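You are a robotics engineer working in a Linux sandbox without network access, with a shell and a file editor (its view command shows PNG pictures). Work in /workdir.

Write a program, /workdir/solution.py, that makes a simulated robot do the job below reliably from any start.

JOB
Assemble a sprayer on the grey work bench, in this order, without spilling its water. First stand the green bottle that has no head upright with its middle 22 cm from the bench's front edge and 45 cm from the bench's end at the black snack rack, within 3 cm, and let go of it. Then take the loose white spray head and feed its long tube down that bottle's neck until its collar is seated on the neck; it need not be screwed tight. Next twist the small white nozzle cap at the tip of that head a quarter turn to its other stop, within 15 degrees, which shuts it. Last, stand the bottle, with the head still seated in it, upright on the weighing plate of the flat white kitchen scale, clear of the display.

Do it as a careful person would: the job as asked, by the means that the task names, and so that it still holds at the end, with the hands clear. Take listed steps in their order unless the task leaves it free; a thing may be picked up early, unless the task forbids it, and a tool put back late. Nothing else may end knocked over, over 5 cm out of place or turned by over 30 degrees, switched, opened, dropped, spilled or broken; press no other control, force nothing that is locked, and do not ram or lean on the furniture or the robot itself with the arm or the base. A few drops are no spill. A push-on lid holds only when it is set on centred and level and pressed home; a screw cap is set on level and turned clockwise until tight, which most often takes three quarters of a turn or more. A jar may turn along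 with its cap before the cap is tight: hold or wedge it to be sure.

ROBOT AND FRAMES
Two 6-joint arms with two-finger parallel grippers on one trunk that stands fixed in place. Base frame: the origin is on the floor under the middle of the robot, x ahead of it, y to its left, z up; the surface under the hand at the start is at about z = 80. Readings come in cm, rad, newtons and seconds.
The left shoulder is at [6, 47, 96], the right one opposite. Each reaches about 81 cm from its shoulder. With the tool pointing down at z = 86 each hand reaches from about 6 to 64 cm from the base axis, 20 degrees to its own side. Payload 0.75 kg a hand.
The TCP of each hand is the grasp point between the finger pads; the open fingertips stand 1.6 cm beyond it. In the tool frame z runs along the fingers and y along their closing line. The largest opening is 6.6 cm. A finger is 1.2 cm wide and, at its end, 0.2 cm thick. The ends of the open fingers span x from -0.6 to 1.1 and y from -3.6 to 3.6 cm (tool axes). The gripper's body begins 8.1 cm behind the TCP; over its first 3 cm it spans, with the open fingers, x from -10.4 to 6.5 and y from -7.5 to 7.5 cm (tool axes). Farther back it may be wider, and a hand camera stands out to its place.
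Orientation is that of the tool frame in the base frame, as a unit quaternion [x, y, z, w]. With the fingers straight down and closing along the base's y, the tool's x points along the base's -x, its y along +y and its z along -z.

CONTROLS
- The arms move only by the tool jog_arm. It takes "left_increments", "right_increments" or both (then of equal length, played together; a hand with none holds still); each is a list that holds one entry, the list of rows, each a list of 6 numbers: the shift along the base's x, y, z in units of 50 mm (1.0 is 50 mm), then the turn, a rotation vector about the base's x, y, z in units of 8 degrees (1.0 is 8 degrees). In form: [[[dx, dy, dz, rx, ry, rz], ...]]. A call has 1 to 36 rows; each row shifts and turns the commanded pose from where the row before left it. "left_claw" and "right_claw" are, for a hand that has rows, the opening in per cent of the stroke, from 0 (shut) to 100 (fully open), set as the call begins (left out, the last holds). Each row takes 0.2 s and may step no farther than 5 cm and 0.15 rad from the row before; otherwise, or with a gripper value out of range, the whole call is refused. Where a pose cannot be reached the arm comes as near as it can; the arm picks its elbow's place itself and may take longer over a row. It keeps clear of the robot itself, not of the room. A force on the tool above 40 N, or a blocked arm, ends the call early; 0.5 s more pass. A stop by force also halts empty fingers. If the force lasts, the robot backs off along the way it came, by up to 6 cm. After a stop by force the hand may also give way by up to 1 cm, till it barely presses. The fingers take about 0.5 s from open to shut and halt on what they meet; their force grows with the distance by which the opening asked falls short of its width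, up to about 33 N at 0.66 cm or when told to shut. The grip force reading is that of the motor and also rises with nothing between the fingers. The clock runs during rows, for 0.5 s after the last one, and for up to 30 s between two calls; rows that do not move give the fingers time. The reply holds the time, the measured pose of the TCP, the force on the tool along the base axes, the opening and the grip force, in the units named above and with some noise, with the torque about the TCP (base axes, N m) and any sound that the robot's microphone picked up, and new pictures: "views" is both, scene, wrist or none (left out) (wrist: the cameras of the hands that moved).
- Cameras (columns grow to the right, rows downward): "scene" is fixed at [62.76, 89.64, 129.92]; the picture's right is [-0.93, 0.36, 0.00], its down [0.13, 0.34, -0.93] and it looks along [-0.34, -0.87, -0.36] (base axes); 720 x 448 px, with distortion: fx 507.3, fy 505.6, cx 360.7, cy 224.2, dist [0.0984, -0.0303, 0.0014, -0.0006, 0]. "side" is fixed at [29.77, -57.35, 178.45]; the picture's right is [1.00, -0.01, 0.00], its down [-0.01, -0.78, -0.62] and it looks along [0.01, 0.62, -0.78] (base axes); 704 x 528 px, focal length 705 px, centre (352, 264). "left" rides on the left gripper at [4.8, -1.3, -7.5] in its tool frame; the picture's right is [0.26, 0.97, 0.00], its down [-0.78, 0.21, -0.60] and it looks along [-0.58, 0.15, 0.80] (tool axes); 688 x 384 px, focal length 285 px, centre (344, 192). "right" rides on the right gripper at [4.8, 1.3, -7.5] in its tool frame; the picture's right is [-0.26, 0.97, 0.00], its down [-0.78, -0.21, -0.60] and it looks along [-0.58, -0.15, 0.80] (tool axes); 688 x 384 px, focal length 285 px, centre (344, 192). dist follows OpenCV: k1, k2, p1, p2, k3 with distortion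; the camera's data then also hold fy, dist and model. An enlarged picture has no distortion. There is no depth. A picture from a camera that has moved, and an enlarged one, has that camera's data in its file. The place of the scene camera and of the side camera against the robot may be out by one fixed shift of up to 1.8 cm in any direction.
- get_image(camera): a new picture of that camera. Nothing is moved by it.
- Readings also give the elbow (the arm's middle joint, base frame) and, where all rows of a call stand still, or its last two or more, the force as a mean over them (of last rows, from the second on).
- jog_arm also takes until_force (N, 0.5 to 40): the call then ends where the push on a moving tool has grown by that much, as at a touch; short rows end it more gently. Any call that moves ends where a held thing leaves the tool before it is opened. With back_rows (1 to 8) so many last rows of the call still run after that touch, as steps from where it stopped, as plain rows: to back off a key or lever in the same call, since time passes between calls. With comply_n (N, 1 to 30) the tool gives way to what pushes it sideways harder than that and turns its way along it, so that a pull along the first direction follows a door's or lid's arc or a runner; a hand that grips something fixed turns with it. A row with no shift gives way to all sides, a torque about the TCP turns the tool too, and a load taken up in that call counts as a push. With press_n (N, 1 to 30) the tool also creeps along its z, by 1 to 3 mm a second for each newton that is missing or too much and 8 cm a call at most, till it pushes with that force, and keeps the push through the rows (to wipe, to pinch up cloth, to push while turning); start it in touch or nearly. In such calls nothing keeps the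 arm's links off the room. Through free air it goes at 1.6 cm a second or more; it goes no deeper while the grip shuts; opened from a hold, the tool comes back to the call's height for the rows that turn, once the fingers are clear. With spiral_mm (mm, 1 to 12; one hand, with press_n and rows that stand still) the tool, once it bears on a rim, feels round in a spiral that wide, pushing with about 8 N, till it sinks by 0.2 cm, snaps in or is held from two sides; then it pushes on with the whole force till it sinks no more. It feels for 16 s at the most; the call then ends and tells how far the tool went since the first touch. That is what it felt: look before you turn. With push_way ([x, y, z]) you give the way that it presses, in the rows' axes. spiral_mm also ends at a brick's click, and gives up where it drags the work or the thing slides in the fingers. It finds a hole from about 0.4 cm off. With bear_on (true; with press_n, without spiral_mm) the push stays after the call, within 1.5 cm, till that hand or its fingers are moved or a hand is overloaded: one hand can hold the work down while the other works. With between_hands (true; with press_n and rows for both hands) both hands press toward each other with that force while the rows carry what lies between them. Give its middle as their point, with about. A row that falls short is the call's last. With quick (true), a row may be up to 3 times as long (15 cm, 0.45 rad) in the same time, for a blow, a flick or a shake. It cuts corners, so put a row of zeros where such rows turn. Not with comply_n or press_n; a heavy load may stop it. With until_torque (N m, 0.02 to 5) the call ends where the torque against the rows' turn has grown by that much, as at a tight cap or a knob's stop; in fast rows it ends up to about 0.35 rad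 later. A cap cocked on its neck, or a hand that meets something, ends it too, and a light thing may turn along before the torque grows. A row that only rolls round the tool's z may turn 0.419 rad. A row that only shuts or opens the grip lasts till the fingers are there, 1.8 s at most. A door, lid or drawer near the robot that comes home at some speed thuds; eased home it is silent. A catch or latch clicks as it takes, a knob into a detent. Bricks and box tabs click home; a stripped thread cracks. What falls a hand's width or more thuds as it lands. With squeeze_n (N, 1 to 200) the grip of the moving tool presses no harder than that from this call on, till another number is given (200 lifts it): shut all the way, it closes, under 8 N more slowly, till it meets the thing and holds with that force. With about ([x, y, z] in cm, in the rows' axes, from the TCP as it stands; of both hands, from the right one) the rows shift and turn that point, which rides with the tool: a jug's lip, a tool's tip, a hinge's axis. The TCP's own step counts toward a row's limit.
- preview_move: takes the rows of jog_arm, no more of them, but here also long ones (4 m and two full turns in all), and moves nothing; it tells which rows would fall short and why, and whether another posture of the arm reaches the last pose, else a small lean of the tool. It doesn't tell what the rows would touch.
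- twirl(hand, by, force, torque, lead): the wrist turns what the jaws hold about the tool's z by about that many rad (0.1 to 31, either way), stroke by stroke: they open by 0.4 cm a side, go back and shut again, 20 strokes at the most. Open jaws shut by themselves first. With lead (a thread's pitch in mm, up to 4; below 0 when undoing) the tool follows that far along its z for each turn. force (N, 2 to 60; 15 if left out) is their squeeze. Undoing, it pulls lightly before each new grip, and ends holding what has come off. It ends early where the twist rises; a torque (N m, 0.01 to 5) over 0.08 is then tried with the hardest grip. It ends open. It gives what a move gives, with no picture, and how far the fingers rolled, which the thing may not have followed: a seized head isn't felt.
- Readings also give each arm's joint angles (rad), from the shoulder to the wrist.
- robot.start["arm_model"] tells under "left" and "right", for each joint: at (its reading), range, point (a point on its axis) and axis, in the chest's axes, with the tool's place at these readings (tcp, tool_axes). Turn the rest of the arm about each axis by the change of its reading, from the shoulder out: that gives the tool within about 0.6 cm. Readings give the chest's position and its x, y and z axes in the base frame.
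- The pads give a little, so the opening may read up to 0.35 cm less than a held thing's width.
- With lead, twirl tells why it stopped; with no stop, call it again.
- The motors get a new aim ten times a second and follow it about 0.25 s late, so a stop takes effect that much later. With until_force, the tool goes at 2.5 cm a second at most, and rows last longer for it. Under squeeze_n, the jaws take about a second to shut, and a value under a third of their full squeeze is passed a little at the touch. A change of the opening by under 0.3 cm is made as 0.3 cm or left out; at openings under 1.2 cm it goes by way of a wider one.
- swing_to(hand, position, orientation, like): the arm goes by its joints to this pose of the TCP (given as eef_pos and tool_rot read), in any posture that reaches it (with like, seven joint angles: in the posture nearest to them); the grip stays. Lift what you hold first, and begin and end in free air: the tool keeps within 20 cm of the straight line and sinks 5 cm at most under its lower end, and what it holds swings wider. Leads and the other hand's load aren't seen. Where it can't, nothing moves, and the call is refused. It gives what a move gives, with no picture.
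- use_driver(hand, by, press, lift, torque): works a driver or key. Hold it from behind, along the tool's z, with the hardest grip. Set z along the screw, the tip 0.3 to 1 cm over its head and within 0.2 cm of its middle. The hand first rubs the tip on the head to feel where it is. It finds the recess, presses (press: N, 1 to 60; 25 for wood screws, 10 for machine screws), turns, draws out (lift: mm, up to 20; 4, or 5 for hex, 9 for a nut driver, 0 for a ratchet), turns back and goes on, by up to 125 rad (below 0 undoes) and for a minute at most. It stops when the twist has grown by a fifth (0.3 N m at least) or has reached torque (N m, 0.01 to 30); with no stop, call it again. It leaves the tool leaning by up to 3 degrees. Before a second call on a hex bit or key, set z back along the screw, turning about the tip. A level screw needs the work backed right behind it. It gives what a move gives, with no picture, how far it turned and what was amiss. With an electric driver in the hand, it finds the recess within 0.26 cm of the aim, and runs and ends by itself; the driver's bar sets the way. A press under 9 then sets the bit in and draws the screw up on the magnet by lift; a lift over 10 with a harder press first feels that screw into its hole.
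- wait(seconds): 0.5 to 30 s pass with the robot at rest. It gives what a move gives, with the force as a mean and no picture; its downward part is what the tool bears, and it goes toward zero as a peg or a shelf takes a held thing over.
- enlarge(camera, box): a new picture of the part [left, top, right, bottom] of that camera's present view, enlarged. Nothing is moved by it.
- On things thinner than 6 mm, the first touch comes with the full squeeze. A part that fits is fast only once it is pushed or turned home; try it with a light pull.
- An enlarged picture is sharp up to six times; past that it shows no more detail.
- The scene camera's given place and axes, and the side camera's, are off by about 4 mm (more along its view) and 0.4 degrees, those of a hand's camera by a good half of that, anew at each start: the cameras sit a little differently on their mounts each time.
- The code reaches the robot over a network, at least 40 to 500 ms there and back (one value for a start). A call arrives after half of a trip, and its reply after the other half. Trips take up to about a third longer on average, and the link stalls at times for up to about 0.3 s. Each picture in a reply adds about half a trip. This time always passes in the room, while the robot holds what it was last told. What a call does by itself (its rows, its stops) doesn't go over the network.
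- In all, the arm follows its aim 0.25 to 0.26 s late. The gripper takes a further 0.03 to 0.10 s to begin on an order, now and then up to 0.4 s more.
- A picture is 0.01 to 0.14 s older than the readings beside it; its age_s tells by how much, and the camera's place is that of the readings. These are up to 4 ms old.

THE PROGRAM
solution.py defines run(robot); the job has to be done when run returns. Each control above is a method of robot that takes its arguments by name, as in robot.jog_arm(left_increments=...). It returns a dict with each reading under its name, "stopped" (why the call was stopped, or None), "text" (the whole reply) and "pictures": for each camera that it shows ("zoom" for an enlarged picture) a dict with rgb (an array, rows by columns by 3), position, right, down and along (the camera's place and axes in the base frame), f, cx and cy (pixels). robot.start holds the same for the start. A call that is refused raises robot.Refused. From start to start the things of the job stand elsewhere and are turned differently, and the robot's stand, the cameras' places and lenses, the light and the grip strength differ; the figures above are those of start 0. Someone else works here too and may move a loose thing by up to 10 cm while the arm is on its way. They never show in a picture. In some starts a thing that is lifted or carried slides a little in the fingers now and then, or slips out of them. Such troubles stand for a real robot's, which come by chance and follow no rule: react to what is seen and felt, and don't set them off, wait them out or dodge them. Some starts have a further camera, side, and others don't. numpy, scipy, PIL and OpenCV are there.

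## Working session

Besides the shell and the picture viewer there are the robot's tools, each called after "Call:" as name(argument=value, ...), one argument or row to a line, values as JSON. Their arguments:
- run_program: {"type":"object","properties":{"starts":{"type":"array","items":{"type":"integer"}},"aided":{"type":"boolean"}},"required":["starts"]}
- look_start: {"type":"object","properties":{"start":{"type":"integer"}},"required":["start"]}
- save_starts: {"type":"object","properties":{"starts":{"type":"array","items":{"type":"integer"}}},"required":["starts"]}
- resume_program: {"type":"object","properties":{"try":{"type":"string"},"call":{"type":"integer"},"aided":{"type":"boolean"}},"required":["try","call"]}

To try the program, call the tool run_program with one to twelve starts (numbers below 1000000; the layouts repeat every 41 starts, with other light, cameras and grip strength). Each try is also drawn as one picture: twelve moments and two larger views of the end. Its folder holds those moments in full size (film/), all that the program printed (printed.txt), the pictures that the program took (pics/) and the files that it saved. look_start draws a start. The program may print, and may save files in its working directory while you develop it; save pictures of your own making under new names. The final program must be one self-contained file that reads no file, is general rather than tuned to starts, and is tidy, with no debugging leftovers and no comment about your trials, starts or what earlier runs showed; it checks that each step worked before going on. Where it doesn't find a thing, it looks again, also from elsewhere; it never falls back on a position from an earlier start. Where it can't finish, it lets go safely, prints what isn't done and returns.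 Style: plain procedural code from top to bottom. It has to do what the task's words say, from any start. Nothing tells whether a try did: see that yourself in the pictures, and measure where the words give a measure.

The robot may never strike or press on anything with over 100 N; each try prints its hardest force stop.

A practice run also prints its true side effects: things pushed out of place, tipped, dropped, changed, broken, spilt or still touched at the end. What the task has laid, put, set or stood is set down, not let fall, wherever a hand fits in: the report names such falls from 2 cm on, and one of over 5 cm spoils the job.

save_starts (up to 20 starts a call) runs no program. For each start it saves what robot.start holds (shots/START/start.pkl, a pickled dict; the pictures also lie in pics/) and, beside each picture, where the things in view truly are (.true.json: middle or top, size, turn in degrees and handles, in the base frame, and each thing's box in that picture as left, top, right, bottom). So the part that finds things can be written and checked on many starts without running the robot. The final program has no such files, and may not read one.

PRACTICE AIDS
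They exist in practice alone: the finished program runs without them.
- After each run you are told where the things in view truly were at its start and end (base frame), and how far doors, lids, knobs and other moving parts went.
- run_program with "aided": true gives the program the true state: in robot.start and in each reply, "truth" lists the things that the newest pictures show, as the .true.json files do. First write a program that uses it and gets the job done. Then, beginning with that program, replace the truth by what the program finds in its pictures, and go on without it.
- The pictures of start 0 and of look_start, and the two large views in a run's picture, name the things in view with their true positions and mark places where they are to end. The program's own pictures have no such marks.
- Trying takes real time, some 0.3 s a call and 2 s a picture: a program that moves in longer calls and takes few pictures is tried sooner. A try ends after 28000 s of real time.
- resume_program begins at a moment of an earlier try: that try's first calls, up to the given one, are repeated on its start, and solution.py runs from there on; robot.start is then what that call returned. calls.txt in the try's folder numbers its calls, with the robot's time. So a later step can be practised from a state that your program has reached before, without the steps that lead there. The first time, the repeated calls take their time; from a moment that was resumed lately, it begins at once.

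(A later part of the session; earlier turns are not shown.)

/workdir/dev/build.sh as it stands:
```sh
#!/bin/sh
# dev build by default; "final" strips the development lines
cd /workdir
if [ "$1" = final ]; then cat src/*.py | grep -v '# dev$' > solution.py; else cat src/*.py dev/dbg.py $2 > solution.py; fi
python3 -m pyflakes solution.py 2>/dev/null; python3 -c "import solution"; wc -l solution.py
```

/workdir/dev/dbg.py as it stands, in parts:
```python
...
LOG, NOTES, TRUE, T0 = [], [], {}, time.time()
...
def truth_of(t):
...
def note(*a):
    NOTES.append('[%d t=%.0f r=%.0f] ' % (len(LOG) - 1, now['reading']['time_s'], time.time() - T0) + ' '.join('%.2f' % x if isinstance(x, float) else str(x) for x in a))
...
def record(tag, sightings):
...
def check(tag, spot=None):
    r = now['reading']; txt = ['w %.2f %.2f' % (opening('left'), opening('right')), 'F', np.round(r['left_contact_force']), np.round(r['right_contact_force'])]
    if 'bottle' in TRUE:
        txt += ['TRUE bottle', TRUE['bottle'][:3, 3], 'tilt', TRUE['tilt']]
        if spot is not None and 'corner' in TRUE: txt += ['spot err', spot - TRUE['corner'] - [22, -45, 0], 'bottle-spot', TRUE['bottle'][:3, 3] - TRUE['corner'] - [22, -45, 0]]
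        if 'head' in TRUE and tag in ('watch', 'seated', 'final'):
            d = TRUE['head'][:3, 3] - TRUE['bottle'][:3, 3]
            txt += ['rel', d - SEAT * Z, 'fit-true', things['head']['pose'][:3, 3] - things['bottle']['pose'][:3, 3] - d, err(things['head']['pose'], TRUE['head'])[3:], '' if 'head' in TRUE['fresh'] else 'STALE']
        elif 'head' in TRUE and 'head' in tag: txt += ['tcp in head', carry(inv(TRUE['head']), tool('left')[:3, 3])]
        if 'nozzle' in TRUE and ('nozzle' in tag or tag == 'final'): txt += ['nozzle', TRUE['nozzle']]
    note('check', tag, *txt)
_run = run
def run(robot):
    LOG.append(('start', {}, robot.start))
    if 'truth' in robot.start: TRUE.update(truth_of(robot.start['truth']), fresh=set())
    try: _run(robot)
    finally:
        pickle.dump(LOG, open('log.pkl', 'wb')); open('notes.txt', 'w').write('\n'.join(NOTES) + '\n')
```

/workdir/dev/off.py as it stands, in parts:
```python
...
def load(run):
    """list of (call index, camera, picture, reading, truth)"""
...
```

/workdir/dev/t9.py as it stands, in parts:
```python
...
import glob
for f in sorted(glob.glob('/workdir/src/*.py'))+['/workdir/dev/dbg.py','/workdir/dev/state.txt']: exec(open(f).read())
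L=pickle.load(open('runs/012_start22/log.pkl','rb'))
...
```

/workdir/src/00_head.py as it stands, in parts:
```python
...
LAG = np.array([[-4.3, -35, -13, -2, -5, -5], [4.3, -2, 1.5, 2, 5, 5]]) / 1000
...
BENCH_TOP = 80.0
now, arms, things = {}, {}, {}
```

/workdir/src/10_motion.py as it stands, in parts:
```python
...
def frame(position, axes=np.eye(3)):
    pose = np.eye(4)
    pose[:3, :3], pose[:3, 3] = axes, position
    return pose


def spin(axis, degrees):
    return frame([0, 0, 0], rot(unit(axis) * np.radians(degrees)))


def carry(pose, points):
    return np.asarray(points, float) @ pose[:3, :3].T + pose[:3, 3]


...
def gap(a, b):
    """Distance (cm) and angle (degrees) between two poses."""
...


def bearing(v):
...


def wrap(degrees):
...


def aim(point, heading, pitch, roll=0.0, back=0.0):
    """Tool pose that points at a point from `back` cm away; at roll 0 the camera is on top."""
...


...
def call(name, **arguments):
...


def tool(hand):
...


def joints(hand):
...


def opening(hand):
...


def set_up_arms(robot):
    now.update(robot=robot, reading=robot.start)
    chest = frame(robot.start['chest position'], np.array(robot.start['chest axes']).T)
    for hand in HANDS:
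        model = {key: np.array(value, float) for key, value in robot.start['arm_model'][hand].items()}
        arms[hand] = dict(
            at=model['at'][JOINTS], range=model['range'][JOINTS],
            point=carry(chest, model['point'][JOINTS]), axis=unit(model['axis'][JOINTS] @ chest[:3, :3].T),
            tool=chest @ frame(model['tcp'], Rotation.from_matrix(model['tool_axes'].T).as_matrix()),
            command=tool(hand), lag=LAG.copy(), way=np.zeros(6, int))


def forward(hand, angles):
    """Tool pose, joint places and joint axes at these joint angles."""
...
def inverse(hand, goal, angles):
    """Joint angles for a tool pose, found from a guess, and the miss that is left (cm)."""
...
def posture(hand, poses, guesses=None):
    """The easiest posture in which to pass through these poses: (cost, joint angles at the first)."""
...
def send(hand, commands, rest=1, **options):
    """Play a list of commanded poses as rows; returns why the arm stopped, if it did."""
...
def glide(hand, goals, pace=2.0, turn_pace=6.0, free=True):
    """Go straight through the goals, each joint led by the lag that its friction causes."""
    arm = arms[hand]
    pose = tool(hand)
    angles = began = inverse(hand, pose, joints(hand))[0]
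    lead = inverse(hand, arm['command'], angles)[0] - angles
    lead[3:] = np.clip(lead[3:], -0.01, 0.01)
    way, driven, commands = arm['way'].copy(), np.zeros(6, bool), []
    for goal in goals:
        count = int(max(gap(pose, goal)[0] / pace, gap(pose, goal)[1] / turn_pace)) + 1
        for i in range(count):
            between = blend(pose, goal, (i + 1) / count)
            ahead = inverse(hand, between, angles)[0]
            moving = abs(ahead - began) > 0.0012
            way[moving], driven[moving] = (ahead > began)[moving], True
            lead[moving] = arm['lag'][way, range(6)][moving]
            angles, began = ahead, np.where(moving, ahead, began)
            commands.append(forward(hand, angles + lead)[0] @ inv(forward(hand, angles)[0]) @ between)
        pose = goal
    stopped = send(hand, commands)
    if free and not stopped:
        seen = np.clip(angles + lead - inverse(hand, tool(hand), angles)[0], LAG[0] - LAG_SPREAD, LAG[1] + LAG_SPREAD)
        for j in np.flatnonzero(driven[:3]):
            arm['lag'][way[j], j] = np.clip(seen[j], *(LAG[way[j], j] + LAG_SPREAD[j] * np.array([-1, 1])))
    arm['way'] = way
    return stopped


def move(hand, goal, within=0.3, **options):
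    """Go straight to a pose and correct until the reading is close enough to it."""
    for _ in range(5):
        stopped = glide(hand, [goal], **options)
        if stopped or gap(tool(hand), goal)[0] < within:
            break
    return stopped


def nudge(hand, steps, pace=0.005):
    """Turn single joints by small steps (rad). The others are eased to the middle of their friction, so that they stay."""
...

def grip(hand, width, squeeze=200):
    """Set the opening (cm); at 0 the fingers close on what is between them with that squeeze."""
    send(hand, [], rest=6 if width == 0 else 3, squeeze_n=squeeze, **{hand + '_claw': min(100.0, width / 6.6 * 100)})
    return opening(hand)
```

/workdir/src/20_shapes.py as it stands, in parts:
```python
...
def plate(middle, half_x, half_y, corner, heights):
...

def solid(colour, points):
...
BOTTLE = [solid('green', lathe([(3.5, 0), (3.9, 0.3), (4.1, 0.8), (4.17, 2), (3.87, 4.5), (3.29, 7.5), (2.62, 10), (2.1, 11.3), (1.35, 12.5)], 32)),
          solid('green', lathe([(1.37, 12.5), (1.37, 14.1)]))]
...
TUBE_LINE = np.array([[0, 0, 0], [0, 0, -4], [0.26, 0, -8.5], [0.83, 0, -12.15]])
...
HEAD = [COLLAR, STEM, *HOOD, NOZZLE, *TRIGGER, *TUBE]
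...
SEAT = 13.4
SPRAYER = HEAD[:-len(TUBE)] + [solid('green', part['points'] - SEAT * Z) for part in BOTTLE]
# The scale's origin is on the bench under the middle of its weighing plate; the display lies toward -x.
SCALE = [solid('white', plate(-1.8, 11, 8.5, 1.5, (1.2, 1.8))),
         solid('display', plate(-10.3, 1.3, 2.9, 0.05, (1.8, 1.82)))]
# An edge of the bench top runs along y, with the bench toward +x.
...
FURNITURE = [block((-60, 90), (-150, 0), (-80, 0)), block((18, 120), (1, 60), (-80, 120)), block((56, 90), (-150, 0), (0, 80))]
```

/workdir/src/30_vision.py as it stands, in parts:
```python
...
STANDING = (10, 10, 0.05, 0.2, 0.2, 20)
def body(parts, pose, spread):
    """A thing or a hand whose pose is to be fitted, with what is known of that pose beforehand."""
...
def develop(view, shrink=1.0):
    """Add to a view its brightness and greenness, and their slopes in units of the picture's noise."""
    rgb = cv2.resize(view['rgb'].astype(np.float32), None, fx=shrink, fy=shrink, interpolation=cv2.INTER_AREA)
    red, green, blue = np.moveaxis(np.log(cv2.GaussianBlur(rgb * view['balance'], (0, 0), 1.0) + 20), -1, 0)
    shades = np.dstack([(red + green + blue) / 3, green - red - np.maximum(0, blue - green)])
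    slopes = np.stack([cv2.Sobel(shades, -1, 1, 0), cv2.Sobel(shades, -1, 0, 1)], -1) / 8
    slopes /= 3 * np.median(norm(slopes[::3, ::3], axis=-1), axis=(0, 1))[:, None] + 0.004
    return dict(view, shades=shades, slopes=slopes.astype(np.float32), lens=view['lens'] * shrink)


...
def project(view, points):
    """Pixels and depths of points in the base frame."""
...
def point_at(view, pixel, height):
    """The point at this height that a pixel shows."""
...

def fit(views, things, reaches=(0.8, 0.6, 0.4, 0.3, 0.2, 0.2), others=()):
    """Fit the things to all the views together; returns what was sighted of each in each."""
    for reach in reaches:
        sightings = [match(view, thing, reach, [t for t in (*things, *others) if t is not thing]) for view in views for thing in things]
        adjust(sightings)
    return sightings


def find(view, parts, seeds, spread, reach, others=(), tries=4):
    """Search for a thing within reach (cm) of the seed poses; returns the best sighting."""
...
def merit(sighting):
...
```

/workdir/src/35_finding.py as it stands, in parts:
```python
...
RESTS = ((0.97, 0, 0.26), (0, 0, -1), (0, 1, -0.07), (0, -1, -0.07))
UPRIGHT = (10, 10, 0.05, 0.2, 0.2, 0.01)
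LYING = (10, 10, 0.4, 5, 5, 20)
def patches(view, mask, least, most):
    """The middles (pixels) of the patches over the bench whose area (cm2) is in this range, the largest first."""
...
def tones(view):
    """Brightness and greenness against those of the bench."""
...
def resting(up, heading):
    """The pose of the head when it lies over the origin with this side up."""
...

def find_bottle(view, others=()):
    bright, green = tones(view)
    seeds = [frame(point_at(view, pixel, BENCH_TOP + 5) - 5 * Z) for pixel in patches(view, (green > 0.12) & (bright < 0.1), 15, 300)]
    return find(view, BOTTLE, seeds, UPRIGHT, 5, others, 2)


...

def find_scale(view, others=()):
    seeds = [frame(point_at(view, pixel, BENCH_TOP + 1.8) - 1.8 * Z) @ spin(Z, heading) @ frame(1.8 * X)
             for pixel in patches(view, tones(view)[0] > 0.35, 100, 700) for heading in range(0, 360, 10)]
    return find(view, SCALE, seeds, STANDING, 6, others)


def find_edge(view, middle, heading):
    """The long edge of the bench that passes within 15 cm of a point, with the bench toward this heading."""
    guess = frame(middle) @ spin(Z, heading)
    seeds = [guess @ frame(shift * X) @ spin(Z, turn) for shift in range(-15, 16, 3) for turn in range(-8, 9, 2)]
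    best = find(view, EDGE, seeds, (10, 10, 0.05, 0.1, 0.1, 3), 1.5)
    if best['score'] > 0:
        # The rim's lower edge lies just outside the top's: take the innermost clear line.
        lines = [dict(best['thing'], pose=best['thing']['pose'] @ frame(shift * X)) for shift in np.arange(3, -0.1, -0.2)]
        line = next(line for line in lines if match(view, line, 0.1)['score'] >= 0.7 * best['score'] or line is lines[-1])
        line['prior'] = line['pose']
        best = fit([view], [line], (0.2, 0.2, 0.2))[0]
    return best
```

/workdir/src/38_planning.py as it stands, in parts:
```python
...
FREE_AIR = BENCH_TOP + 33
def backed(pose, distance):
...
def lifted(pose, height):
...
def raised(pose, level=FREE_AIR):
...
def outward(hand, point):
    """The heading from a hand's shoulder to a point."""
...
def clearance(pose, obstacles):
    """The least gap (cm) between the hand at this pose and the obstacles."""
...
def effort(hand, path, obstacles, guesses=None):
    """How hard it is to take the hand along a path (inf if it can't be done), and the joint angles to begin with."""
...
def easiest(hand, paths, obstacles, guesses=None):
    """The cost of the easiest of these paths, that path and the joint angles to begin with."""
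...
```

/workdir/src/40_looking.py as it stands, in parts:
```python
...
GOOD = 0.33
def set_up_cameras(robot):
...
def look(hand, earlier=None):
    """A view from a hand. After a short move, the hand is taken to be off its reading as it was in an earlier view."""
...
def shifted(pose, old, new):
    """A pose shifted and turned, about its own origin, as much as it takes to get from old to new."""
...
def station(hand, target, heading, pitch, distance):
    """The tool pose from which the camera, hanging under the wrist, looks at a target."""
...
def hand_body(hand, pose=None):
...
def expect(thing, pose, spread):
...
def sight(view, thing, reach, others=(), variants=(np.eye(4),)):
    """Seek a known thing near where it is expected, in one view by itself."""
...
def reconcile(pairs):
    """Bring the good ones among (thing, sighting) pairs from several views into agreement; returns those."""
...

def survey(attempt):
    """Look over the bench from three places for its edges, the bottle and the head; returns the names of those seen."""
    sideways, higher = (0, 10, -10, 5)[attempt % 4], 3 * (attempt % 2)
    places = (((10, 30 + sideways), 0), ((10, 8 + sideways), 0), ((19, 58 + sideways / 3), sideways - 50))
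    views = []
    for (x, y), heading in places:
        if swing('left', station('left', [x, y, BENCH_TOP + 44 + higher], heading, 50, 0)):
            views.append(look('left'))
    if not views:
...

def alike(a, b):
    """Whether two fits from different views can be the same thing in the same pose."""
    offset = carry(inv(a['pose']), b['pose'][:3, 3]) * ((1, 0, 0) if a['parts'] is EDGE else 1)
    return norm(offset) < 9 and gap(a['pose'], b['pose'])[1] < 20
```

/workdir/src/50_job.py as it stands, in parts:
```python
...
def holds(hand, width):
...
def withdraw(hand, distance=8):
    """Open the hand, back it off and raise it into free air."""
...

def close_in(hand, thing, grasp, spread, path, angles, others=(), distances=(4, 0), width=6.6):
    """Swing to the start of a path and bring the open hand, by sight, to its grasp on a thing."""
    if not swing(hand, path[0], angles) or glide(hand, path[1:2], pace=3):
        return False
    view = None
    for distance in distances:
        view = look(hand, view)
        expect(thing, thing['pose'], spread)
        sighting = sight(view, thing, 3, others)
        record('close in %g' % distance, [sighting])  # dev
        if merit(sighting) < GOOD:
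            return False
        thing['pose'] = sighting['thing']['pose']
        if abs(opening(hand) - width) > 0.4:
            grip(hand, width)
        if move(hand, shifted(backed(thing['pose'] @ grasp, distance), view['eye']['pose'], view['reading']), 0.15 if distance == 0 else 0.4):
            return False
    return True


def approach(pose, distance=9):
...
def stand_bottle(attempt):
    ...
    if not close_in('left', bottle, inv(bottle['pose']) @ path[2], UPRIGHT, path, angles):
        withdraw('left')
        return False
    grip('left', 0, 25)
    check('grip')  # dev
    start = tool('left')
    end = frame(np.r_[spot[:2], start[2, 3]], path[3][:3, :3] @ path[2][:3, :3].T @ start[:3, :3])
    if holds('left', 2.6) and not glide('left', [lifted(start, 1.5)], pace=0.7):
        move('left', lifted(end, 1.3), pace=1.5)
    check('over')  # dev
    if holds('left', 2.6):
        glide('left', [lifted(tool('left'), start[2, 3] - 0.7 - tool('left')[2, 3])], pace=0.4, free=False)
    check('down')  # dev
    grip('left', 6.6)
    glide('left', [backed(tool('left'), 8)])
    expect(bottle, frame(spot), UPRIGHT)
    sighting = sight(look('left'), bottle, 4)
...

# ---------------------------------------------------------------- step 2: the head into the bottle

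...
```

View /workdir/pics/m.png

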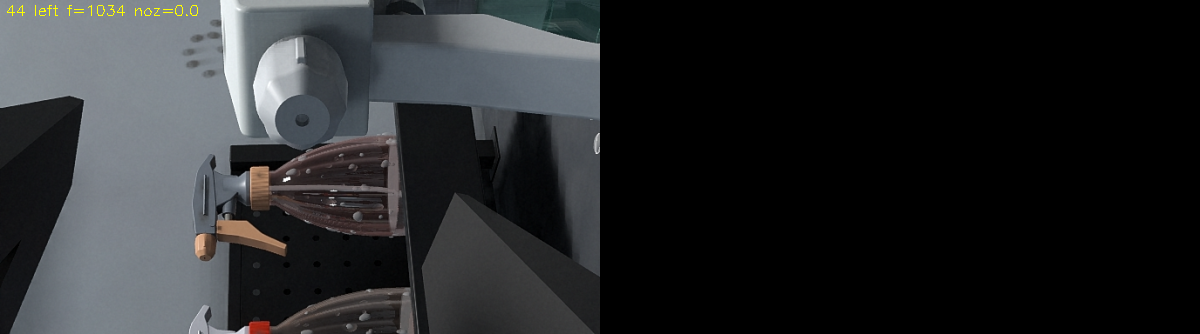

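```bash
cd /workdir && python3 - <<'E'
import re
p='src/10_motion.py'; s=open(p).read()
s=s.replace("command=tool(hand), lag=LAG.copy(), way=np.zeros(6, int))","command=tool(hand), lag=LAG.copy())")
s=s.replace("way, driven, commands = arm['way'].copy(), np.zeros(6, bool), []","way, driven, commands = np.zeros(6, int), np.zeros(6, bool), []")
s=s.replace("    arm['way'] = way\n","")
a=s.index("def move(hand"); b=s.index("def grip(hand")
s=s[:a]+'''def nudge(hand, steps):
    """Turn single joints by small steps (rad). The others are eased to the middle of their friction, so that they stay."""
    arm = arms[hand]
    angles = inverse(hand, tool(hand), joints(hand))[0]
    lead = inverse(hand, arm['command'], angles)[0] - angles
    low, high = arm['lag']
    lead = np.where(steps > 0, np.maximum(lead, high), np.where(steps < 0, np.minimum(lead, low), (low + high) / 2))
    parts = np.linspace(0, 1, int(abs(steps).max() / 0.006) + 2)
    return send(hand, [forward(hand, angles + lead + part * steps)[0] for part in parts])


def levers(hand, point):
    """How far (cm) a point that rides with the tool moves for a radian of the waist, the shoulder and the elbow."""
    _, places, axes = forward(hand, joints(hand))
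    return np.cross(axes, point - places)[:3].T


def rise(hand, height):
    """Go up or down a little by the shoulder alone, which keeps the tool's place over the bench."""
    return nudge(hand, np.eye(6)[1] * height / levers(hand, tool(hand)[:3, 3])[2, 1])


def creep(hand, offset, place, within):
    """Bring a point of the tool to a place in small steps; `within` is the miss (cm) allowed for each of the first three joints."""
    for _ in range(8):
        point = carry(tool(hand), offset)
        lever = levers(hand, point)
        steps = np.linalg.solve(lever, place - point)
        steps[abs(steps) * norm(lever, axis=0) < within] = 0
        note('creep', place - point, steps * 1000)  # dev
        stopped = steps.any() and nudge(hand, np.r_[steps, 0, 0, 0])
        if stopped or not steps.any():
            return stopped


def move(hand, goal, within=0.2, **options):
    """Go straight to a pose and correct until the reading is close enough to it."""
    return glide(hand, [goal], **options) or creep(hand, np.zeros(3), goal[:3, 3], (within, max(within, 0.2), within))


def swing(hand, goal, angles=None):
    """Go to a pose by the joints, through free air; returns whether the arm got there."""
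    if angles is None:
        angles = posture(hand, [goal])[1]
    if angles is None:
        return False
    start = joints(hand)
    if abs(angles - start).max() < 0.1:
        return not glide(hand, [goal])
    try:
        reply = call('swing_to', hand=hand, position=list(goal[:3, 3]),
                     orientation=list(Rotation.from_matrix(goal[:3, :3]).as_quat()), like=list(np.insert(angles, 2, 0.0)))
        arms[hand]['command'] = tool(hand) if reply['stopped'] else goal
    except now['robot'].Refused:
        note('swing refused', hand, start, angles, sys.exc_info()[1])  # dev
        if start[4] * angles[4] > 0:
            level = min(goal[2, 3], tool(hand)[2, 3])
            glide(hand, [raised(forward(hand, start + part * (angles - start))[0], level) for part in np.linspace(0.1, 1, 10)], 3, 7.5)
    return gap(tool(hand), goal)[0] < 4


'''+s[b:]
s=s.rstrip('\n')+'\n'
open(p,'w').write(s)

p='src/30_vision.py'; s=open(p).read()
s=s.replace("shades = np.dstack([(red + green + blue) / 3, green - red - np.maximum(0, blue - green)])","shades = np.dstack([(red + green + blue) / 3, cv2.GaussianBlur(green - red - np.maximum(0, blue - green), (0, 0), 1.2)])")
s=s.replace("slopes /= 3 * np.median(norm(slopes[::3, ::3], axis=-1), axis=(0, 1))[:, None] + 0.004","slopes /= (3 * np.median(norm(slopes[::3, ::3], axis=-1), axis=(0, 1)) + (0.004, 0.002))[:, None]")
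s=s.replace("def fit(views, things, reaches","def fit(views, bodies, reaches").replace("[t for t in (*things, *others) if t is not thing]) for view in views for thing in things]","[b for b in (*bodies, *others) if b is not thing]) for view in views for thing in bodies]").replace('"""Fit the things to all the views together;','"""Fit the bodies to all the views together;')
open(p,'w').write(s)

p='src/35_finding.py'; s=open(p).read()
a=s.index("def find_bottle"); b=s.index("def find_scale")
s=s[:a]+'''def ground(point):
    """The point under this one on the scale, or else on the bench."""
    on_scale = 'scale' in things and (abs(carry(inv(things['scale']['pose']), point)[:2] + (1.8, 0)) < (11, 8.5)).all()
    return np.r_[point[:2], BENCH_TOP + (PLATE if on_scale else 0)]


def find_bottle(view):
    bright, green = tones(view)
    seeds = [frame(ground(point_at(view, pixel, BENCH_TOP + 5))) for pixel in patches(view, (green > 0.12) & (bright < 0.1), 15, 300)]
    return find(view, BOTTLE, seeds, UPRIGHT, 5, tries=2)


def find_head(view):
    """The head, lying where a patch has its collar's colour or sitting on the bottle."""
    bright, green = tones(view)
    pixels, seeds = patches(view, (green > 0.08) & (bright > -0.3), 0.4, 16), []
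    for pose in [resting(up, heading) for up in RESTS for heading in range(0, 360, 12)]:
        collar = carry(pose, 0.7 * Z)
        seeds += [frame(point_at(view, pixel, collar[2]) - collar) @ pose for pixel in pixels]
    bottles = [things['bottle']] if 'bottle' in things else []
    seeds += [bottle['pose'] @ frame(SEAT * Z) @ spin(Z, heading) for bottle in bottles for heading in range(0, 360, 12)]
    return find(view, HEAD, seeds, LYING, 3, bottles, 6)


'''+s[b:]
s=s.replace("def find_scale(view, others=()):","def find_scale(view):").replace("return find(view, SCALE, seeds, STANDING, 6, others)","return find(view, SCALE, seeds, STANDING, 6)")
s=s.replace("point_at(view, pixel, BENCH_TOP + 1.8) - 1.8 * Z)","point_at(view, pixel, BENCH_TOP + PLATE) - PLATE * Z)")
open(p,'w').write(s)

p='src/20_shapes.py'; s=open(p).read()
s=s.replace("""SCALE = [solid('white', plate(-1.8, 11, 8.5, 1.5, (1.2, 1.8))),
         solid('display', plate(-10.3, 1.3, 2.9, 0.05, (1.8, 1.82)))]""","""PLATE = 1.8
SCALE = [solid('white', plate(-1.8, 11, 8.5, 1.5, (1.2, PLATE))),
         solid('display', plate(-10.3, 1.3, 2.9, 0.05, (PLATE, PLATE + 0.02)))]""")
open(p,'w').write(s)

p='src/40_looking.py'; s=open(p).read()
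a=s.index("def survey(attempt)"); b=s.index("def alike")
s=s[:a]+'''def observe(hand, target, turn=0):
    """A view of a point, from as near and as steeply as the arm easily manages."""
    heading = outward(hand, target) + turn
    poses = [station(hand, target, heading, pitch, distance) for distance in (42, 50, 58, 66) for pitch in (50, 40, 30, 22)]
    for pose in poses:
        cost, angles = effort(hand, [pose], [things['room']]) if pose[2, 3] > FREE_AIR - 6 else (np.inf, None)
        if cost < 2 and swing(hand, pose, angles):
            break
    return look(hand)


def views_from(hand, places, height):
    return [look(hand) for (x, y), heading in places if swing(hand, station(hand, [x, y, BENCH_TOP + height], heading, 50, 0))]


def seek(seekers):
    """Run each (name, finder, views) and bring all that is found into agreement; returns the names of those found."""
    pairs, found = [], set()
    for name, finder, views in seekers:
        sightings = []
        for view in views:
            view['eye']['pose'] = view['eye']['prior']
            sightings.append(finder(view))
            record('survey ' + name, [sightings[-1]])  # dev
        sightings = sorted((s for s in sightings if merit(s) > GOOD), key=merit)
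        if sightings:
            best = sightings[-1]['thing']
            things[name] = dict(best)
            pairs += [(things[name], s) for s in sightings if alike(s['thing'], best)]
            found.add(name)
    sightings = reconcile(pairs)
    record('survey', sightings)  # dev
    return found


def survey(attempt):
    """Look over the bench with the left hand for its edges, the bottle and the head; returns the names of those seen."""
    sideways = (0, 10, -10, 5)[attempt % 4]
    views = views_from('left', (((10, 30 + sideways), 0), ((10, 8 + sideways), 0), ((19, 58 + sideways / 3), sideways - 50)), 44 + attempt % 2)
    found = seek([('bottle', find_bottle, views), ('head', find_head, views),
                  ('front', lambda view: find_edge(view, [28, 15, BENCH_TOP], 0), views),
                  ('end', lambda view: find_edge(view, [55, 50, BENCH_TOP], -90), views[-1:])])
    if {'front', 'end'} <= found and 'room' not in things:
        edges = [things[name]['pose'] for name in ('front', 'end')]
        inward = np.array([edge[:2, 0] for edge in edges])
        corner = np.linalg.solve(inward, [edge[:2, 0] @ edge[:2, 3] for edge in edges])
        now['spot'] = np.r_[corner + np.linalg.solve(inward, [22, 45]), BENCH_TOP]
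        things['room'] = body(FURNITURE, frame(np.r_[corner, BENCH_TOP]) @ spin(Z, bearing(inward[0])), STANDING)
    return found if 'room' in things else set()


def survey_scale(attempt):
    """Look over the bench with the right hand for the scale and the sprayer; returns whether both were seen."""
    sideways = (0, 8, -8, 4)[attempt % 4]
    views = views_from('right', (((18, -30 + sideways), 20), ((18, -14 + sideways), 20)), 44)
    if not seek([('scale', find_scale, views)]):
        return False
    views.append(observe('right', things['scale']['pose'][:3, 3]))
    found = seek([('scale', find_scale, views[-1:]), ('bottle', find_bottle, views), ('head', find_head, views)])
    return len(found) == 3


'''+s[b:]
open(p,'w').write(s)

p='src/35_finding.py'; s=open(p).read()
s=s.replace("""        best = fit([view], [line], (0.2, 0.2, 0.2))[0]
""","""        best = fit([view], [line], (0.2, 0.2, 0.2))[0]
        line['prior'] = frame(line['pose'][:3, 3]) @ spin(Z, heading)
""")
open(p,'w').write(s)

p='src/50_job.py'; s=open(p).read()
s=s.replace("""        if move(hand, shifted(backed(thing['pose'] @ grasp, distance), view['eye']['pose'], view['reading']), 0.15 if distance == 0 else 0.4):""","""        if move(hand, shifted(backed(thing['pose'] @ grasp, distance), view['eye']['pose'], view['reading']), 0.4 if distance else 0.12):""")
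s=s.replace("move('left', lifted(end, 1.3), pace=1.5)","move('left', lifted(end, 1.3), 0.3, pace=1.5)")
a=s.index("# ---------------------------------------------------------------- step 2")
open(p,'w').write(s[:a].rstrip('\n')+'\n')
E
cat > src/60_head.py <<'E'


# ---------------------------------------------------------------- step 2: the head into the bottle

# Grasps in the head's frame: (tool pose, width between the fingers, opening to come in with).
GRASPS = ([(aim([1.4, 0, 4.7], 180, pitch), 2.4, 6.6) for pitch in (5, 20, 35)]
          + [(aim([0, 0, 0.6], side, pitch, roll, 0.45), 3.3, 5.4) for side in (-90, 90) for pitch in (0, 12) for roll in (0, 180)])
HOVER = 14.6
LYING_KNOWN = (2, 2, 0.3, 2, 2, 8)
# Sideways shifts (cm) with which the collar is tried in turn when it lands on the neck's rim.
SEARCH = [0 * X] * 2 + [radius * spin(Z, 130 * i)[:3, 0] for i, radius in enumerate(np.linspace(0.08, 0.22, 12))]


def over_neck(heading, height):
    """The head's pose at this height over its seat, with its curved tube in the middle of the bottle's mouth."""
    bend = np.interp(height - 0.7, -TUBE_LINE[:, 2], TUBE_LINE[:, 0])
    return frame(things['bottle']['pose'][:3, 3] + (SEAT + height) * Z) @ spin(Z, heading) @ frame(-bend * X)


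def off_seat():
    """How far (cm) the collar is from its seat: sideways and upward."""
    offset = things['head']['pose'][:3, 3] - things['bottle']['pose'][:3, 3] - SEAT * Z
    return norm(offset[:2]), offset[2]


def on_neck():
    return norm(off_seat()) < 2.5


def plan_watch(heading, grasp):
    """Two places, well apart, from which the right hand sees the head go into the bottle: (cost, poses, joint angles)."""
    target = things['bottle']['pose'][:3, 3] + 18 * Z
    middle = outward('right', target)
    obstacles = [things['room'], things['bottle']]
    obstacles += [hand_body('left', backed(over_neck(heading, height) @ grasp, back)) for height, back in ((HOVER, 0), (7, 0), (0, 0), (0, 8))]
    guesses = [np.array([np.radians(middle), 0.2, 1.5, 0, 1.2, 0])]
    places = {turn: easiest('right', [[station('right', target, middle + turn, pitch, distance)] for pitch in (26, 15) for distance in (31, 36)],
                            obstacles, guesses) for turn in range(-48, 49, 8)}
    pairs = sorted((places[a][0] + places[b][0] + ((64 - b + a) / 16) ** 2, a, b) for a in places for b in places if b - a >= 32)
    for cost, a, b in pairs[:6]:
        path = places[a][1] + places[b][1]
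        if cost < np.inf and effort('right', path, obstacles, guesses)[0] < np.inf:
            return cost, path, places[a][2]
    return np.inf, None, None


def plan_insertion():
    """The best grasp on the head, heading for its nozzle and places to watch from; None if there is no way."""
    room, bottle, head = things['room'], things['bottle'], things['head']
    facing = outward('left', bottle['pose'][:3, 3]) + 180
    headings = [bearing(head['pose'][:3, 0])] if on_neck() else facing + np.arange(-70, 51, 10)
    twists = {heading: min(plan_twist(over_neck(heading, 0))[0], 50) for heading in headings}
    plans = []
    for grasp in GRASPS:
        pose = head['pose'] @ grasp[0]
        path = approach(pose) + [raised(pose)]
        cost, angles = effort('left', path, [room, bottle])
        for heading in headings if cost < np.inf else ():
            descent = [over_neck(heading, HOVER + 4) @ grasp[0]] + approach(over_neck(heading, 0) @ grasp[0], 8)[::-1]
            later, later_angles = effort('left', descent, [room])
            plans.append(dict(cost=cost + later + twists[heading] + abs(wrap(heading - facing + 30)) / 100, grasp=grasp, heading=heading,
                              path=path, angles=angles, high=descent[0], high_angles=later_angles))
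    best = dict(cost=np.inf)
    for plan in sorted(plans, key=lambda plan: plan['cost']):
        if plan['cost'] + 1 < best['cost']:
            cost, stations, angles = plan_watch(plan['heading'], plan['grasp'][0])
            best = min(best, dict(plan, cost=plan['cost'] + cost, stations=stations, watch_angles=angles), key=lambda plan: plan['cost'])
    return best if best['cost'] < np.inf else None


def lay_on_side():
    """Take a head that can't be fed in as it lies by its collar and lay it on its side; returns whether that was done."""
    head = things['head']
    collar = carry(head['pose'], 0.7 * Z)
    obstacles = [things['room'], things['bottle']]
    facing = outward('left', collar)
    place = np.r_[collar[:2] + 0.5 * (now['spot'][:2] + (-8, 26) - collar[:2]), 0]
    paths, ends = [], []
    for side in (-1, 1):
        for pitch, roll in ((20, 0), (30, 0), (25, 180), (40, 180)):
            pose = aim(collar, bearing(-side * head['pose'][:3, 1]), pitch, roll, 0.45)
            for turn in range(-60, 61, 30):
                end = frame(place) @ resting((0, side, -0.07), 0)
                end = frame(end[:3, 3], spin(Z, facing + turn - bearing(-end[:3, 2]))[:3, :3] @ end[:3, :3])
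                down = end @ inv(head['pose']) @ pose
                paths.append(approach(pose) + [lifted(pose, 8), lifted(down, 12), down, backed(down, 8)])
                ends.append(end)
    cost, path, angles = easiest('left', paths, obstacles)
    note('plan lay', cost, angles, path[2][:3, 2], path[5][:3, 2], path[5][:3, 3])  # dev
    if angles is None:
        return False
    if close_in('left', head, inv(head['pose']) @ path[2], LYING_KNOWN, path, angles, [things['bottle']], 5.4):
        grip('left', 0, 30)
    laid = holds('left', 3.3) and not glide('left', path[3:5]) and not move('left', lifted(path[5], 1.5), 0.4)
    check('lay head')  # dev
    if holds('left', 3.3):
        glide('left', [lifted(path[5], -0.8)], pace=0.4, free=False)
    check('laid head')  # dev
    withdraw('left')
    return laid


def watch(stations, in_hand, grasp):
    """Fit the bottle and the held head from two sides; returns the hand's pose in the head's frame, or None."""
    bottle, head = things['bottle'], things['head']
    expect(bottle, bottle['pose'], (3, 3) + UPRIGHT[2:])
    expect(head, tool('left') @ inv(in_hand), (1.5, 1.5, 1.5, 6, 6, 6))
    slips = [grasp @ spin(Y, a) @ spin(X, b) @ spin(Z, c) @ inv(grasp) for a in range(-20, 21, 5) for b in (-5, 0, 5) for c in (-5, 0, 5)]
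    views, pairs = [], []
    for pose in sorted(stations, key=lambda pose: gap(pose, tool('right'))[0]):
        glide('right', [pose], pace=4, turn_pace=7.5)
        views.append(look('right'))
        pairs.append((bottle, sight(views[-1], bottle, 4)))
        record('watch bottle', [pairs[-1][1]])  # dev
        pairs.append((head, sight(views[-1], head, 4, [bottle, hand_body('left', head['prior'] @ grasp)], slips)))
        record('watch head', [pairs[-1][1]])  # dev
    if len(reconcile(pairs)) == 4:
        sightings = fit(views, [bottle, head], (0.4, 0.3, 0.2, 0.2), [hand_body('left', head['pose'] @ grasp)])
        record('watch', sightings)  # dev
        check('watch')  # dev
        if min(map(merit, sightings)) > GOOD:
            return inv(head['pose']) @ tool('left')
    bottle['pose'] = bottle['prior']
    return None


def feed_tube(plan):
    """Line the tube's tip up with the neck by sight and lower it in; returns the hand's pose in the head's frame, or None."""
    (grasp, width, _), heading = plan['grasp'], plan['heading']
    head, in_hand = things['head'], grasp
    for _ in range(7):
        seen = watch(plan['stations'], in_hand, grasp) if holds('left', width) else None
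        if seen is None:
            break
        in_hand, height = seen, off_seat()[1]
        tip, goal = carry(head['pose'], TUBE_LINE[-1]), over_neck(heading, height)
        miss = norm((tip - carry(goal, TUBE_LINE[-1]))[:2])
        note('feed', height, 'miss %.2f' % miss, 'gap', np.array(gap(head['pose'], goal)))  # dev
        if height < 11.5 and miss < 1.2:
            move('left', over_neck(heading, 2) @ in_hand, 0.3, pace=1.2)
            return in_hand
        if height < 13:
            glide('left', [lifted(tool('left'), HOVER - height)], pace=1.2)
        lined_up = height > 13 and miss < 0.45 and gap(head['pose'], goal)[1] < 4
        move('left', over_neck(heading, 9.5 if lined_up else HOVER) @ in_hand, 0.15, pace=1.2)
    return None


def set_collar(plan, in_hand):
    """Put the collar down over the neck, again and again until it sinks to its seat; returns whether it is seen to be there."""
    (grasp, width, _), heading = plan['grasp'], plan['heading']
    level, seated = None, False
    for shift in SEARCH:
        if not holds('left', width):
            return False
        seen = watch(plan['stations'], in_hand, grasp)
        if seen is None:
            rise('left', 0.5 if level is None or tool('left')[2, 3] < level + 1.5 else -0.5)
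            continue
        seated = off_seat()[0] < 0.6 and off_seat()[1] < 0.42
        note('collar', np.array(off_seat()), 'gap', np.array(gap(things['head']['pose'], over_neck(heading, off_seat()[1]))))  # dev
        if seated:
            break
        in_hand, level = seen, tool('left')[2, 3] - off_seat()[1]
        if off_seat()[1] < 1.1:
            rise('left', 1.7 - off_seat()[1])
        if gap(things['head']['pose'], over_neck(heading, 0))[1] > 2.5 or off_seat()[0] > 0.6:
            move('left', over_neck(heading, 1.9) @ in_hand, 0.3, pace=1)
        creep('left', inv(in_hand)[:3, 3], things['bottle']['pose'][:3, 3] + (SEAT + 1.6) * Z + shift, (0.035, 0.4, 0.035))
        rise('left', level - 0.9 - tool('left')[2, 3])
        call('wait', seconds=1)
        note('peck', shift, 'height by reading', tool('left')[2, 3] - level)  # dev
        check('peck')  # dev
        if tool('left')[2, 3] > level + 0.4:
            rise('left', 1.1)
    if level is not None and tool('left')[2, 3] > level + 0.4:
        rise('left', level - 0.6 - tool('left')[2, 3])
    return seated


def put_back(pose):
    """Lay what the left hand holds down again where it took it up."""
    glide('left', [raised(tool('left'))])
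    swing('left', raised(pose))
    move('left', lifted(pose, 1.5), 0.4)
    glide('left', [lifted(pose, -0.5)], pace=0.4, free=False)


def seat_head(attempt):
    if (attempt or 'head' not in things) and not {'head', 'bottle'} <= survey(attempt):
        return False
    if not on_neck() and norm(things['bottle']['pose'][:3, 3] - now['spot']) > 4 and not stand_bottle(attempt):
        return False
    plan = plan_insertion()
    if plan is None and not on_neck() and lay_on_side() and {'head', 'bottle'} <= survey(attempt):
        plan = plan_insertion()
    if plan is None:
        return False
    note('plan head', plan['cost'], plan['heading'], plan['angles'], plan['grasp'][0][:3, 2], plan['grasp'][0][:3, 0], [(p[:3, 3], bearing(p[:3, 2])) for p in plan['stations']])  # dev
    grasp, width, gape = plan['grasp']
    inside = on_neck()
    if close_in('left', things['head'], grasp, LYING_KNOWN, plan['path'], plan['angles'], [things['bottle']], gape):
        grip('left', 0, 30)
    check('grip head')  # dev
    taken, in_hand = tool('left'), grasp if inside else None
    if holds('left', width) and swing('right', plan['stations'][0], plan['watch_angles']) and not inside:
        glide('left', [lifted(taken, 3), raised(taken)])
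        if (holds('left', width) and swing('left', plan['high'], plan['high_angles'])
                and not move('left', over_neck(plan['heading'], HOVER + 1) @ grasp, 0.5)):
            in_hand = feed_tube(plan)
        if in_hand is None and opening('left') > 0.5:
            put_back(taken)
    seated = in_hand is not None and set_collar(plan, in_hand)
    withdraw('left')
    withdraw('right', 0)
    check('seated')  # dev
    return seated
E
cat > src/70_finish.py <<'E'


# ---------------------------------------------------------------- step 3: shutting the nozzle

TWIST = 102


def assembled():
    """The sprayer as one thing, where its bottle and head were last seen."""
    return body(SPRAYER, over_neck(bearing(things['head']['pose'][:3, 0]), 0), STANDING)


def plan_twist(pose):
    """The left hand's path onto the nozzle of a sprayer at this pose and through the twist: (cost, path, joint angles)."""
    paths = []
    for roll in (-35, -10):
        start = pose @ aim([7.15, 0, 5.3], 180, 0, roll) @ frame(-0.1 * X)
        paths.append(approach(start) + approach(start @ spin(Z, TWIST))[::-1])
    return easiest('left', paths, [things['room']])


def collar_grasps(sprayer):
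    """Poses in which the right hand may take the collar, clear of the trigger."""
    collar = carry(sprayer['pose'], 0.6 * Z)
    headings = outward('right', collar) + np.arange(-50, 51, 10)
    return [aim(collar, heading, pitch, roll, 0.45) for heading in headings for pitch, roll in ((10, 0), (25, 0), (25, 180))
            if abs(wrap(heading + 180 - bearing(sprayer['pose'][:3, 0]))) > 80]


def take_collar(sprayer, path, angles):
    if close_in('right', sprayer, inv(sprayer['pose']) @ path[2], STANDING, path, angles, width=5.6):
        grip('right', 0, 30)
    check('collar')  # dev
    return holds('right', 3.3)


def nozzle_angle(sprayer, earlier=None):
    view = look('left', earlier)  # dev
    p = project(view, carry(sprayer['pose'], [6, 0, 5.3]))[0]  # dev
    call('enlarge', camera='left', box=[int(max(0, p[0] - 60)), int(max(0, p[1] - 50)), int(p[0] + 60), int(p[1] + 50)])  # dev
    return TRUE.get('nozzle', 0)  # dev


def shut_nozzle(attempt):
    if attempt and not ({'head', 'bottle'} <= survey(attempt) and on_neck()):
        return False
    sprayer = assembled()
    _, path, angles = plan_twist(sprayer['pose'])
    obstacles = [things['room'], sprayer] + [hand_body('left', pose) for pose in path]
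    cost, hold_path, hold_angles = easiest('right', [approach(pose) for pose in collar_grasps(sprayer)], obstacles)
    note('plan twist', _, angles, 'hold', cost, hold_angles, hold_path[2][:3, 2], hold_path[2][:3, 0])  # dev
    if angles is None or hold_angles is None or not swing('left', path[0], angles):
        return False
    grasp, shut = inv(sprayer['pose']) @ path[2], False
    if take_collar(sprayer, hold_path, hold_angles) and close_in('left', sprayer, grasp, STANDING, path, angles, [hand_body('right')], 3.4):
        nozzle_angle(sprayer)  # dev
        grip('left', 0, 12)
        check('nozzle gripped')  # dev
        if holds('left', 1.45):
            for part in (30, 30, 20, 22):  # dev
                send('left', [arms['left']['command'] @ spin(Z, part)])  # dev
                check('nozzle turned')  # dev
                nozzle_angle(sprayer)  # dev
        grip('left', 3.0)
        nozzle_angle(sprayer)  # dev
        glide('left', [backed(tool('left'), 3)], pace=1)
        shut = nozzle_angle(sprayer) < 12
        check('nozzle left')  # dev
    withdraw('left', 6)
    withdraw('right')
    return shut


# ---------------------------------------------------------------- step 4: onto the scale

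def bottle_follows(sprayer, height):
    """Whether the bottle is seen to hang from the head that has been lifted this high."""
    foot = sprayer['pose'][:3, 3] - SEAT * Z
    view = observe('left', foot + 11 * Z)
    bottle, head = body(BOTTLE, frame(foot + height / 2 * Z), (1, 1, 3, 3, 3, 0.01)), body(HEAD, lifted(sprayer['pose'], height), (1, 1, 1, 3, 3, 5))
    pairs = [(bottle, sight(view, bottle, 4, [hand_body('right')])), (head, sight(view, head, 4, [bottle, hand_body('right')]))]
    sightings = reconcile(pairs)
    record('lifted', sightings)  # dev
    note('apart', head['pose'][:3, 3] - bottle['pose'][:3, 3] - SEAT * Z)  # dev
    return len(sightings) == 2 and head['pose'][2, 3] - bottle['pose'][2, 3] < SEAT + height / 2


def off_plate(sprayer, pose, spread, others=()):
    """The way (cm) from the sprayer, expected at this pose, to the middle of the weighing plate; None if either isn't seen."""
    scale = things['scale']
    expect(sprayer, pose, spread)
    expect(scale, scale['pose'], STANDING)
    for turn in (0, 15, -15):
        view = observe('left', scale['prior'][:3, 3] + 7 * Z, turn)
        pairs = [(sprayer, sight(view, sprayer, 5, others))]
        pairs.append((scale, sight(view, scale, 12, [sprayer, *others], [spin(Z, angle) for angle in range(-30, 31, 10)])))
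        sightings = reconcile(pairs)
        record('plate', sightings)  # dev
        if len(sightings) == 2:
            return (scale['pose'][:3, 3] - sprayer['pose'][:3, 3]) * (1, 1, 0)
    return None


def stand_on_scale(attempt):
    if not (survey_scale(attempt) and on_neck()):
        return False
    sprayer = assembled()
    foot, plate_top = things['bottle']['pose'][:3, 3], things['scale']['pose'][:3, 3] + PLATE * Z
    lift = plate_top[2] - foot[2] + 1.3
    paths = []
    for start in collar_grasps(sprayer):
        for turn in (-50, -25, 0):
            end = frame(plate_top) @ spin(Z, turn) @ frame(-foot) @ start
            paths.append(approach(start) + [lifted(start, lift)] + approach(end, 8)[::-1])
    cost, path, angles = easiest('right', paths, [things['room']])
    note('plan carry', cost, angles, path[2][:3, 2], path[2][:3, 0], path[4][:3, 2])  # dev
    if angles is None:
        return False
    if not take_collar(sprayer, path, angles):
        withdraw('right')
        return False
    start = tool('right')
    in_hand, end = inv(start) @ sprayer['pose'], path[4] @ inv(path[2]) @ start
    glide('right', [lifted(start, lift)], pace=0.7)
    check('lifted')  # dev
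    level = start[2, 3]
    if holds('right', 3.3) and bottle_follows(sprayer, lift):
        for _ in range(3):
            move('right', lifted(end, 1.3), 0.4, pace=1.5)
            way = off_plate(sprayer, tool('right') @ in_hand, (3, 3, 0.5, 3, 3, 8), [hand_body('right')]) if holds('right', 3.3) else None
            note('way', way)  # dev
            if way is None or norm(way) < 1.5:
                break
            end = frame(way) @ end
        level = end[2, 3]
    if opening('right') > 0.5:
        glide('right', [lifted(tool('right'), level - 0.8 - tool('right')[2, 3])], pace=0.4, free=False)
    check('down')  # dev
    place = frame(ground(carry(tool('right'), in_hand[:3, 3])) + SEAT * Z) @ spin(Z, bearing((tool('right') @ in_hand)[:3, 0]))
    withdraw('right')
    way = off_plate(sprayer, place, STANDING)
    note('way', way)  # dev
    check('final')  # dev
    return way is not None and norm(way) < 2.8
E
cat > src/90_run.py <<'E'


# ---------------------------------------------------------------- the job

STEPS = [(stand_bottle, 'stand the bottle at its place'), (seat_head, 'seat the head in the bottle'),
         (shut_nozzle, 'shut the nozzle'), (stand_on_scale, 'stand the sprayer on the scale')]


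def run(robot):
    set_up_arms(robot)
    set_up_cameras(robot)
    swing('right', aim([26, -38, FREE_AIR + 3], 20, 90, 180))
    for i, (step, _) in enumerate(STEPS):
        if not any(step(attempt) for attempt in range(4)):
            print('Not done:', '; '.join(text for _, text in STEPS[i:]))
            return
E
python3 - <<'E'
p='/workdir/src/50_job.py'; s=open(p).read()
s=s.replace("others=(), distances=(4, 0), width=6.6):","others=(), width=6.6):").replace("for distance in distances:","for distance in (4, 0):")
open(p,'w').write(s)
p='/workdir/dev/dbg.py'; s=open(p).read()
s=s.replace("tag in ('watch', 'seated', 'final')","tag in ('watch', 'seated', 'final', 'peck', 'collar', 'lifted', 'down')")
s=s.replace("    note('check', tag, *txt)","        if 'scale' in TRUE and tag == 'final': txt += ['bottle-pan', TRUE['bottle'][:3, 3] - TRUE['scale'][:3, 3]]\n    note('check', tag, *txt)")
s=s.replace("    try: _run(robot)\n","    try: _run(robot)\n    except Exception:\n        import traceback; NOTES.append(traceback.format_exc()); raise\n")
open(p,'w').write(s)
E
dev/build.sh; cat > dev/t12.py <<'E'
import sys,glob,json
for f in sorted(glob.glob('/workdir/src/*.py'))+['/workdir/dev/dbg.py']: exec(open(f).read())
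for n in map(int,sys.argv[1:]):
    st=pickle.load(open(f'shots/{n}/start.pkl','rb'))
    class R: start=st
    set_up_arms(R); set_up_cameras(R); things.clear(); T={}
    for f in glob.glob(f'shots/{n}/pics/*.true.json'):
        j=json.load(open(f)); T.update(truth_of(j if isinstance(j,list) else j['things']))
    if 'head' not in T or 'corner' not in T: print(n,'no truth',list(T)); continue
    now['spot']=T['corner']+[22,-45,0]
    things.update(room=body(FURNITURE,frame(T['corner']),STANDING),bottle=body(BOTTLE,frame(now['spot']),UPRIGHT),head=body(HEAD,T['head'],LYING))
    t=time.time(); p=plan_insertion(); t=time.time()-t
    if p is None: print(n,now['spot'],'None %.0fs'%t, T['head'][2,:3]); continue
    print(n,now['spot'][:2],'%.0fs cost %.1f heading %.0f'%(t,p['cost'],p['heading']),p['grasp'][0][:3,2],[round(bearing(now['spot']-s[:3,3])) for s in p['stations']],end=' ')
    things['head']['pose']=over_neck(p['heading'],0); sp=assembled(); c,path,a=plan_twist(sp['pose'])
    obstacles = [things['room'], sp] + [hand_body('left', pose) for pose in path]
    t=time.time(); c2,hp,ha=easiest('right', [approach(pose) for pose in collar_grasps(sp)], obstacles)
    print('twist %.1f hold %.1f %.0fs'%(c,c2,time.time()-t),round(bearing(hp[2][:3,2])),hp[2][2,[0,2]],end=' ')
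    if 'scale' in T:
        foot, plate_top = now['spot'], T['scale'][:3, 3] + PLATE * Z; paths=[]
        for start in collar_grasps(sp):
            for turn in (-50, -25, 0):
                end = frame(plate_top) @ spin(Z, turn) @ frame(-foot) @ start
                paths.append(approach(start) + [lifted(start, 3.1)] + approach(end, 8)[::-1])
        t=time.time(); c,path,a=easiest('right',paths,[things['room']]); print('carry %.1f %.0fs'%(c,time.time()-t),round(bearing(path[2][:3,2])),path[2][2,[0,2]],round(bearing(path[4][:3,2])),plate_top[:2],end='')
    print()
E
(python3 dev/t12.py 3 22 2 > /tmp/a.txt & python3 dev/t12.py 39 4 5 > /tmp/b.txt; wait; cat /tmp/a.txt /tmp/b.txt)
```

```text
1330 solution.py
3 [49.  6.] 3s cost 0.9 heading 106 [-0.94  0.   -0.34] [19, 83] twist 0.2 hold 1.4 1s 21 [-0.91 -0.42] carry 0.2 5s 21 [-0.91 -0.42] -29 [ 42.6 -17. ]
22 [54. 11.] 6s cost 1.6 heading 83 [ 0. -1.  0.] [27, 83] twist 0.2 hold 3.5 1s 30 [ 0.98 -0.17] carry 1.0 7s 70 [ 0.98 -0.17] 70 [ 47.9 -12. ]
2 [49.  1. 80.] None 1s [-0.03  0.   -1.  ]
39 [49.  6.] 4s cost 4.5 heading 96 [ 0.   -0.98 -0.21] [35, 91] twist 0.2 hold 1.6 1s 11 [ 0.98 -0.17] carry 0.1 6s 21 [-0.91 -0.42] -4 [ 58.3 -17. ]
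4 [44.  6.] 3s cost 0.8 heading 103 [-0.94  0.   -0.34] [14, 78] twist 0.2 hold 1.1 1s 14 [-0.91 -0.42] carry 0.1 5s 14 [-0.91 -0.42] -36 [ 39.3 -17. ]
5 [44. 11.] 3s cost 0.9 heading 107 [-0.94  0.   -0.34] [25, 89] twist 0.2 hold 1.2 1s 17 [ 0.98 -0.17] carry 0.3 5s 87 [-0.91 -0.42] 87 [ 36.9 -12. ]
```

```bash
cd /workdir && python3 - <<'E'
p='src/70_finish.py'; s=open(p).read()
s=s.replace("""    return [aim(collar, heading, pitch, roll, 0.45) for heading in headings for pitch, roll in ((10, 0), (25, 0), (25, 180))
            if abs(wrap(heading + 180 - bearing(sprayer['pose'][:3, 0]))) > 80]
""","""    poses = [aim(collar, heading, pitch, roll, 0.45) for heading in headings for pitch, roll in ((10, 0), (25, 0), (25, 180))
             if abs(wrap(heading + 180 - bearing(sprayer['pose'][:3, 0]))) > 80]
    return [pose for pose in poses if clearance(pose, [sprayer]) > 0.7]
""")
open(p,'w').write(s)
E
dev/build.sh
```

```text
1331 solution.py
```

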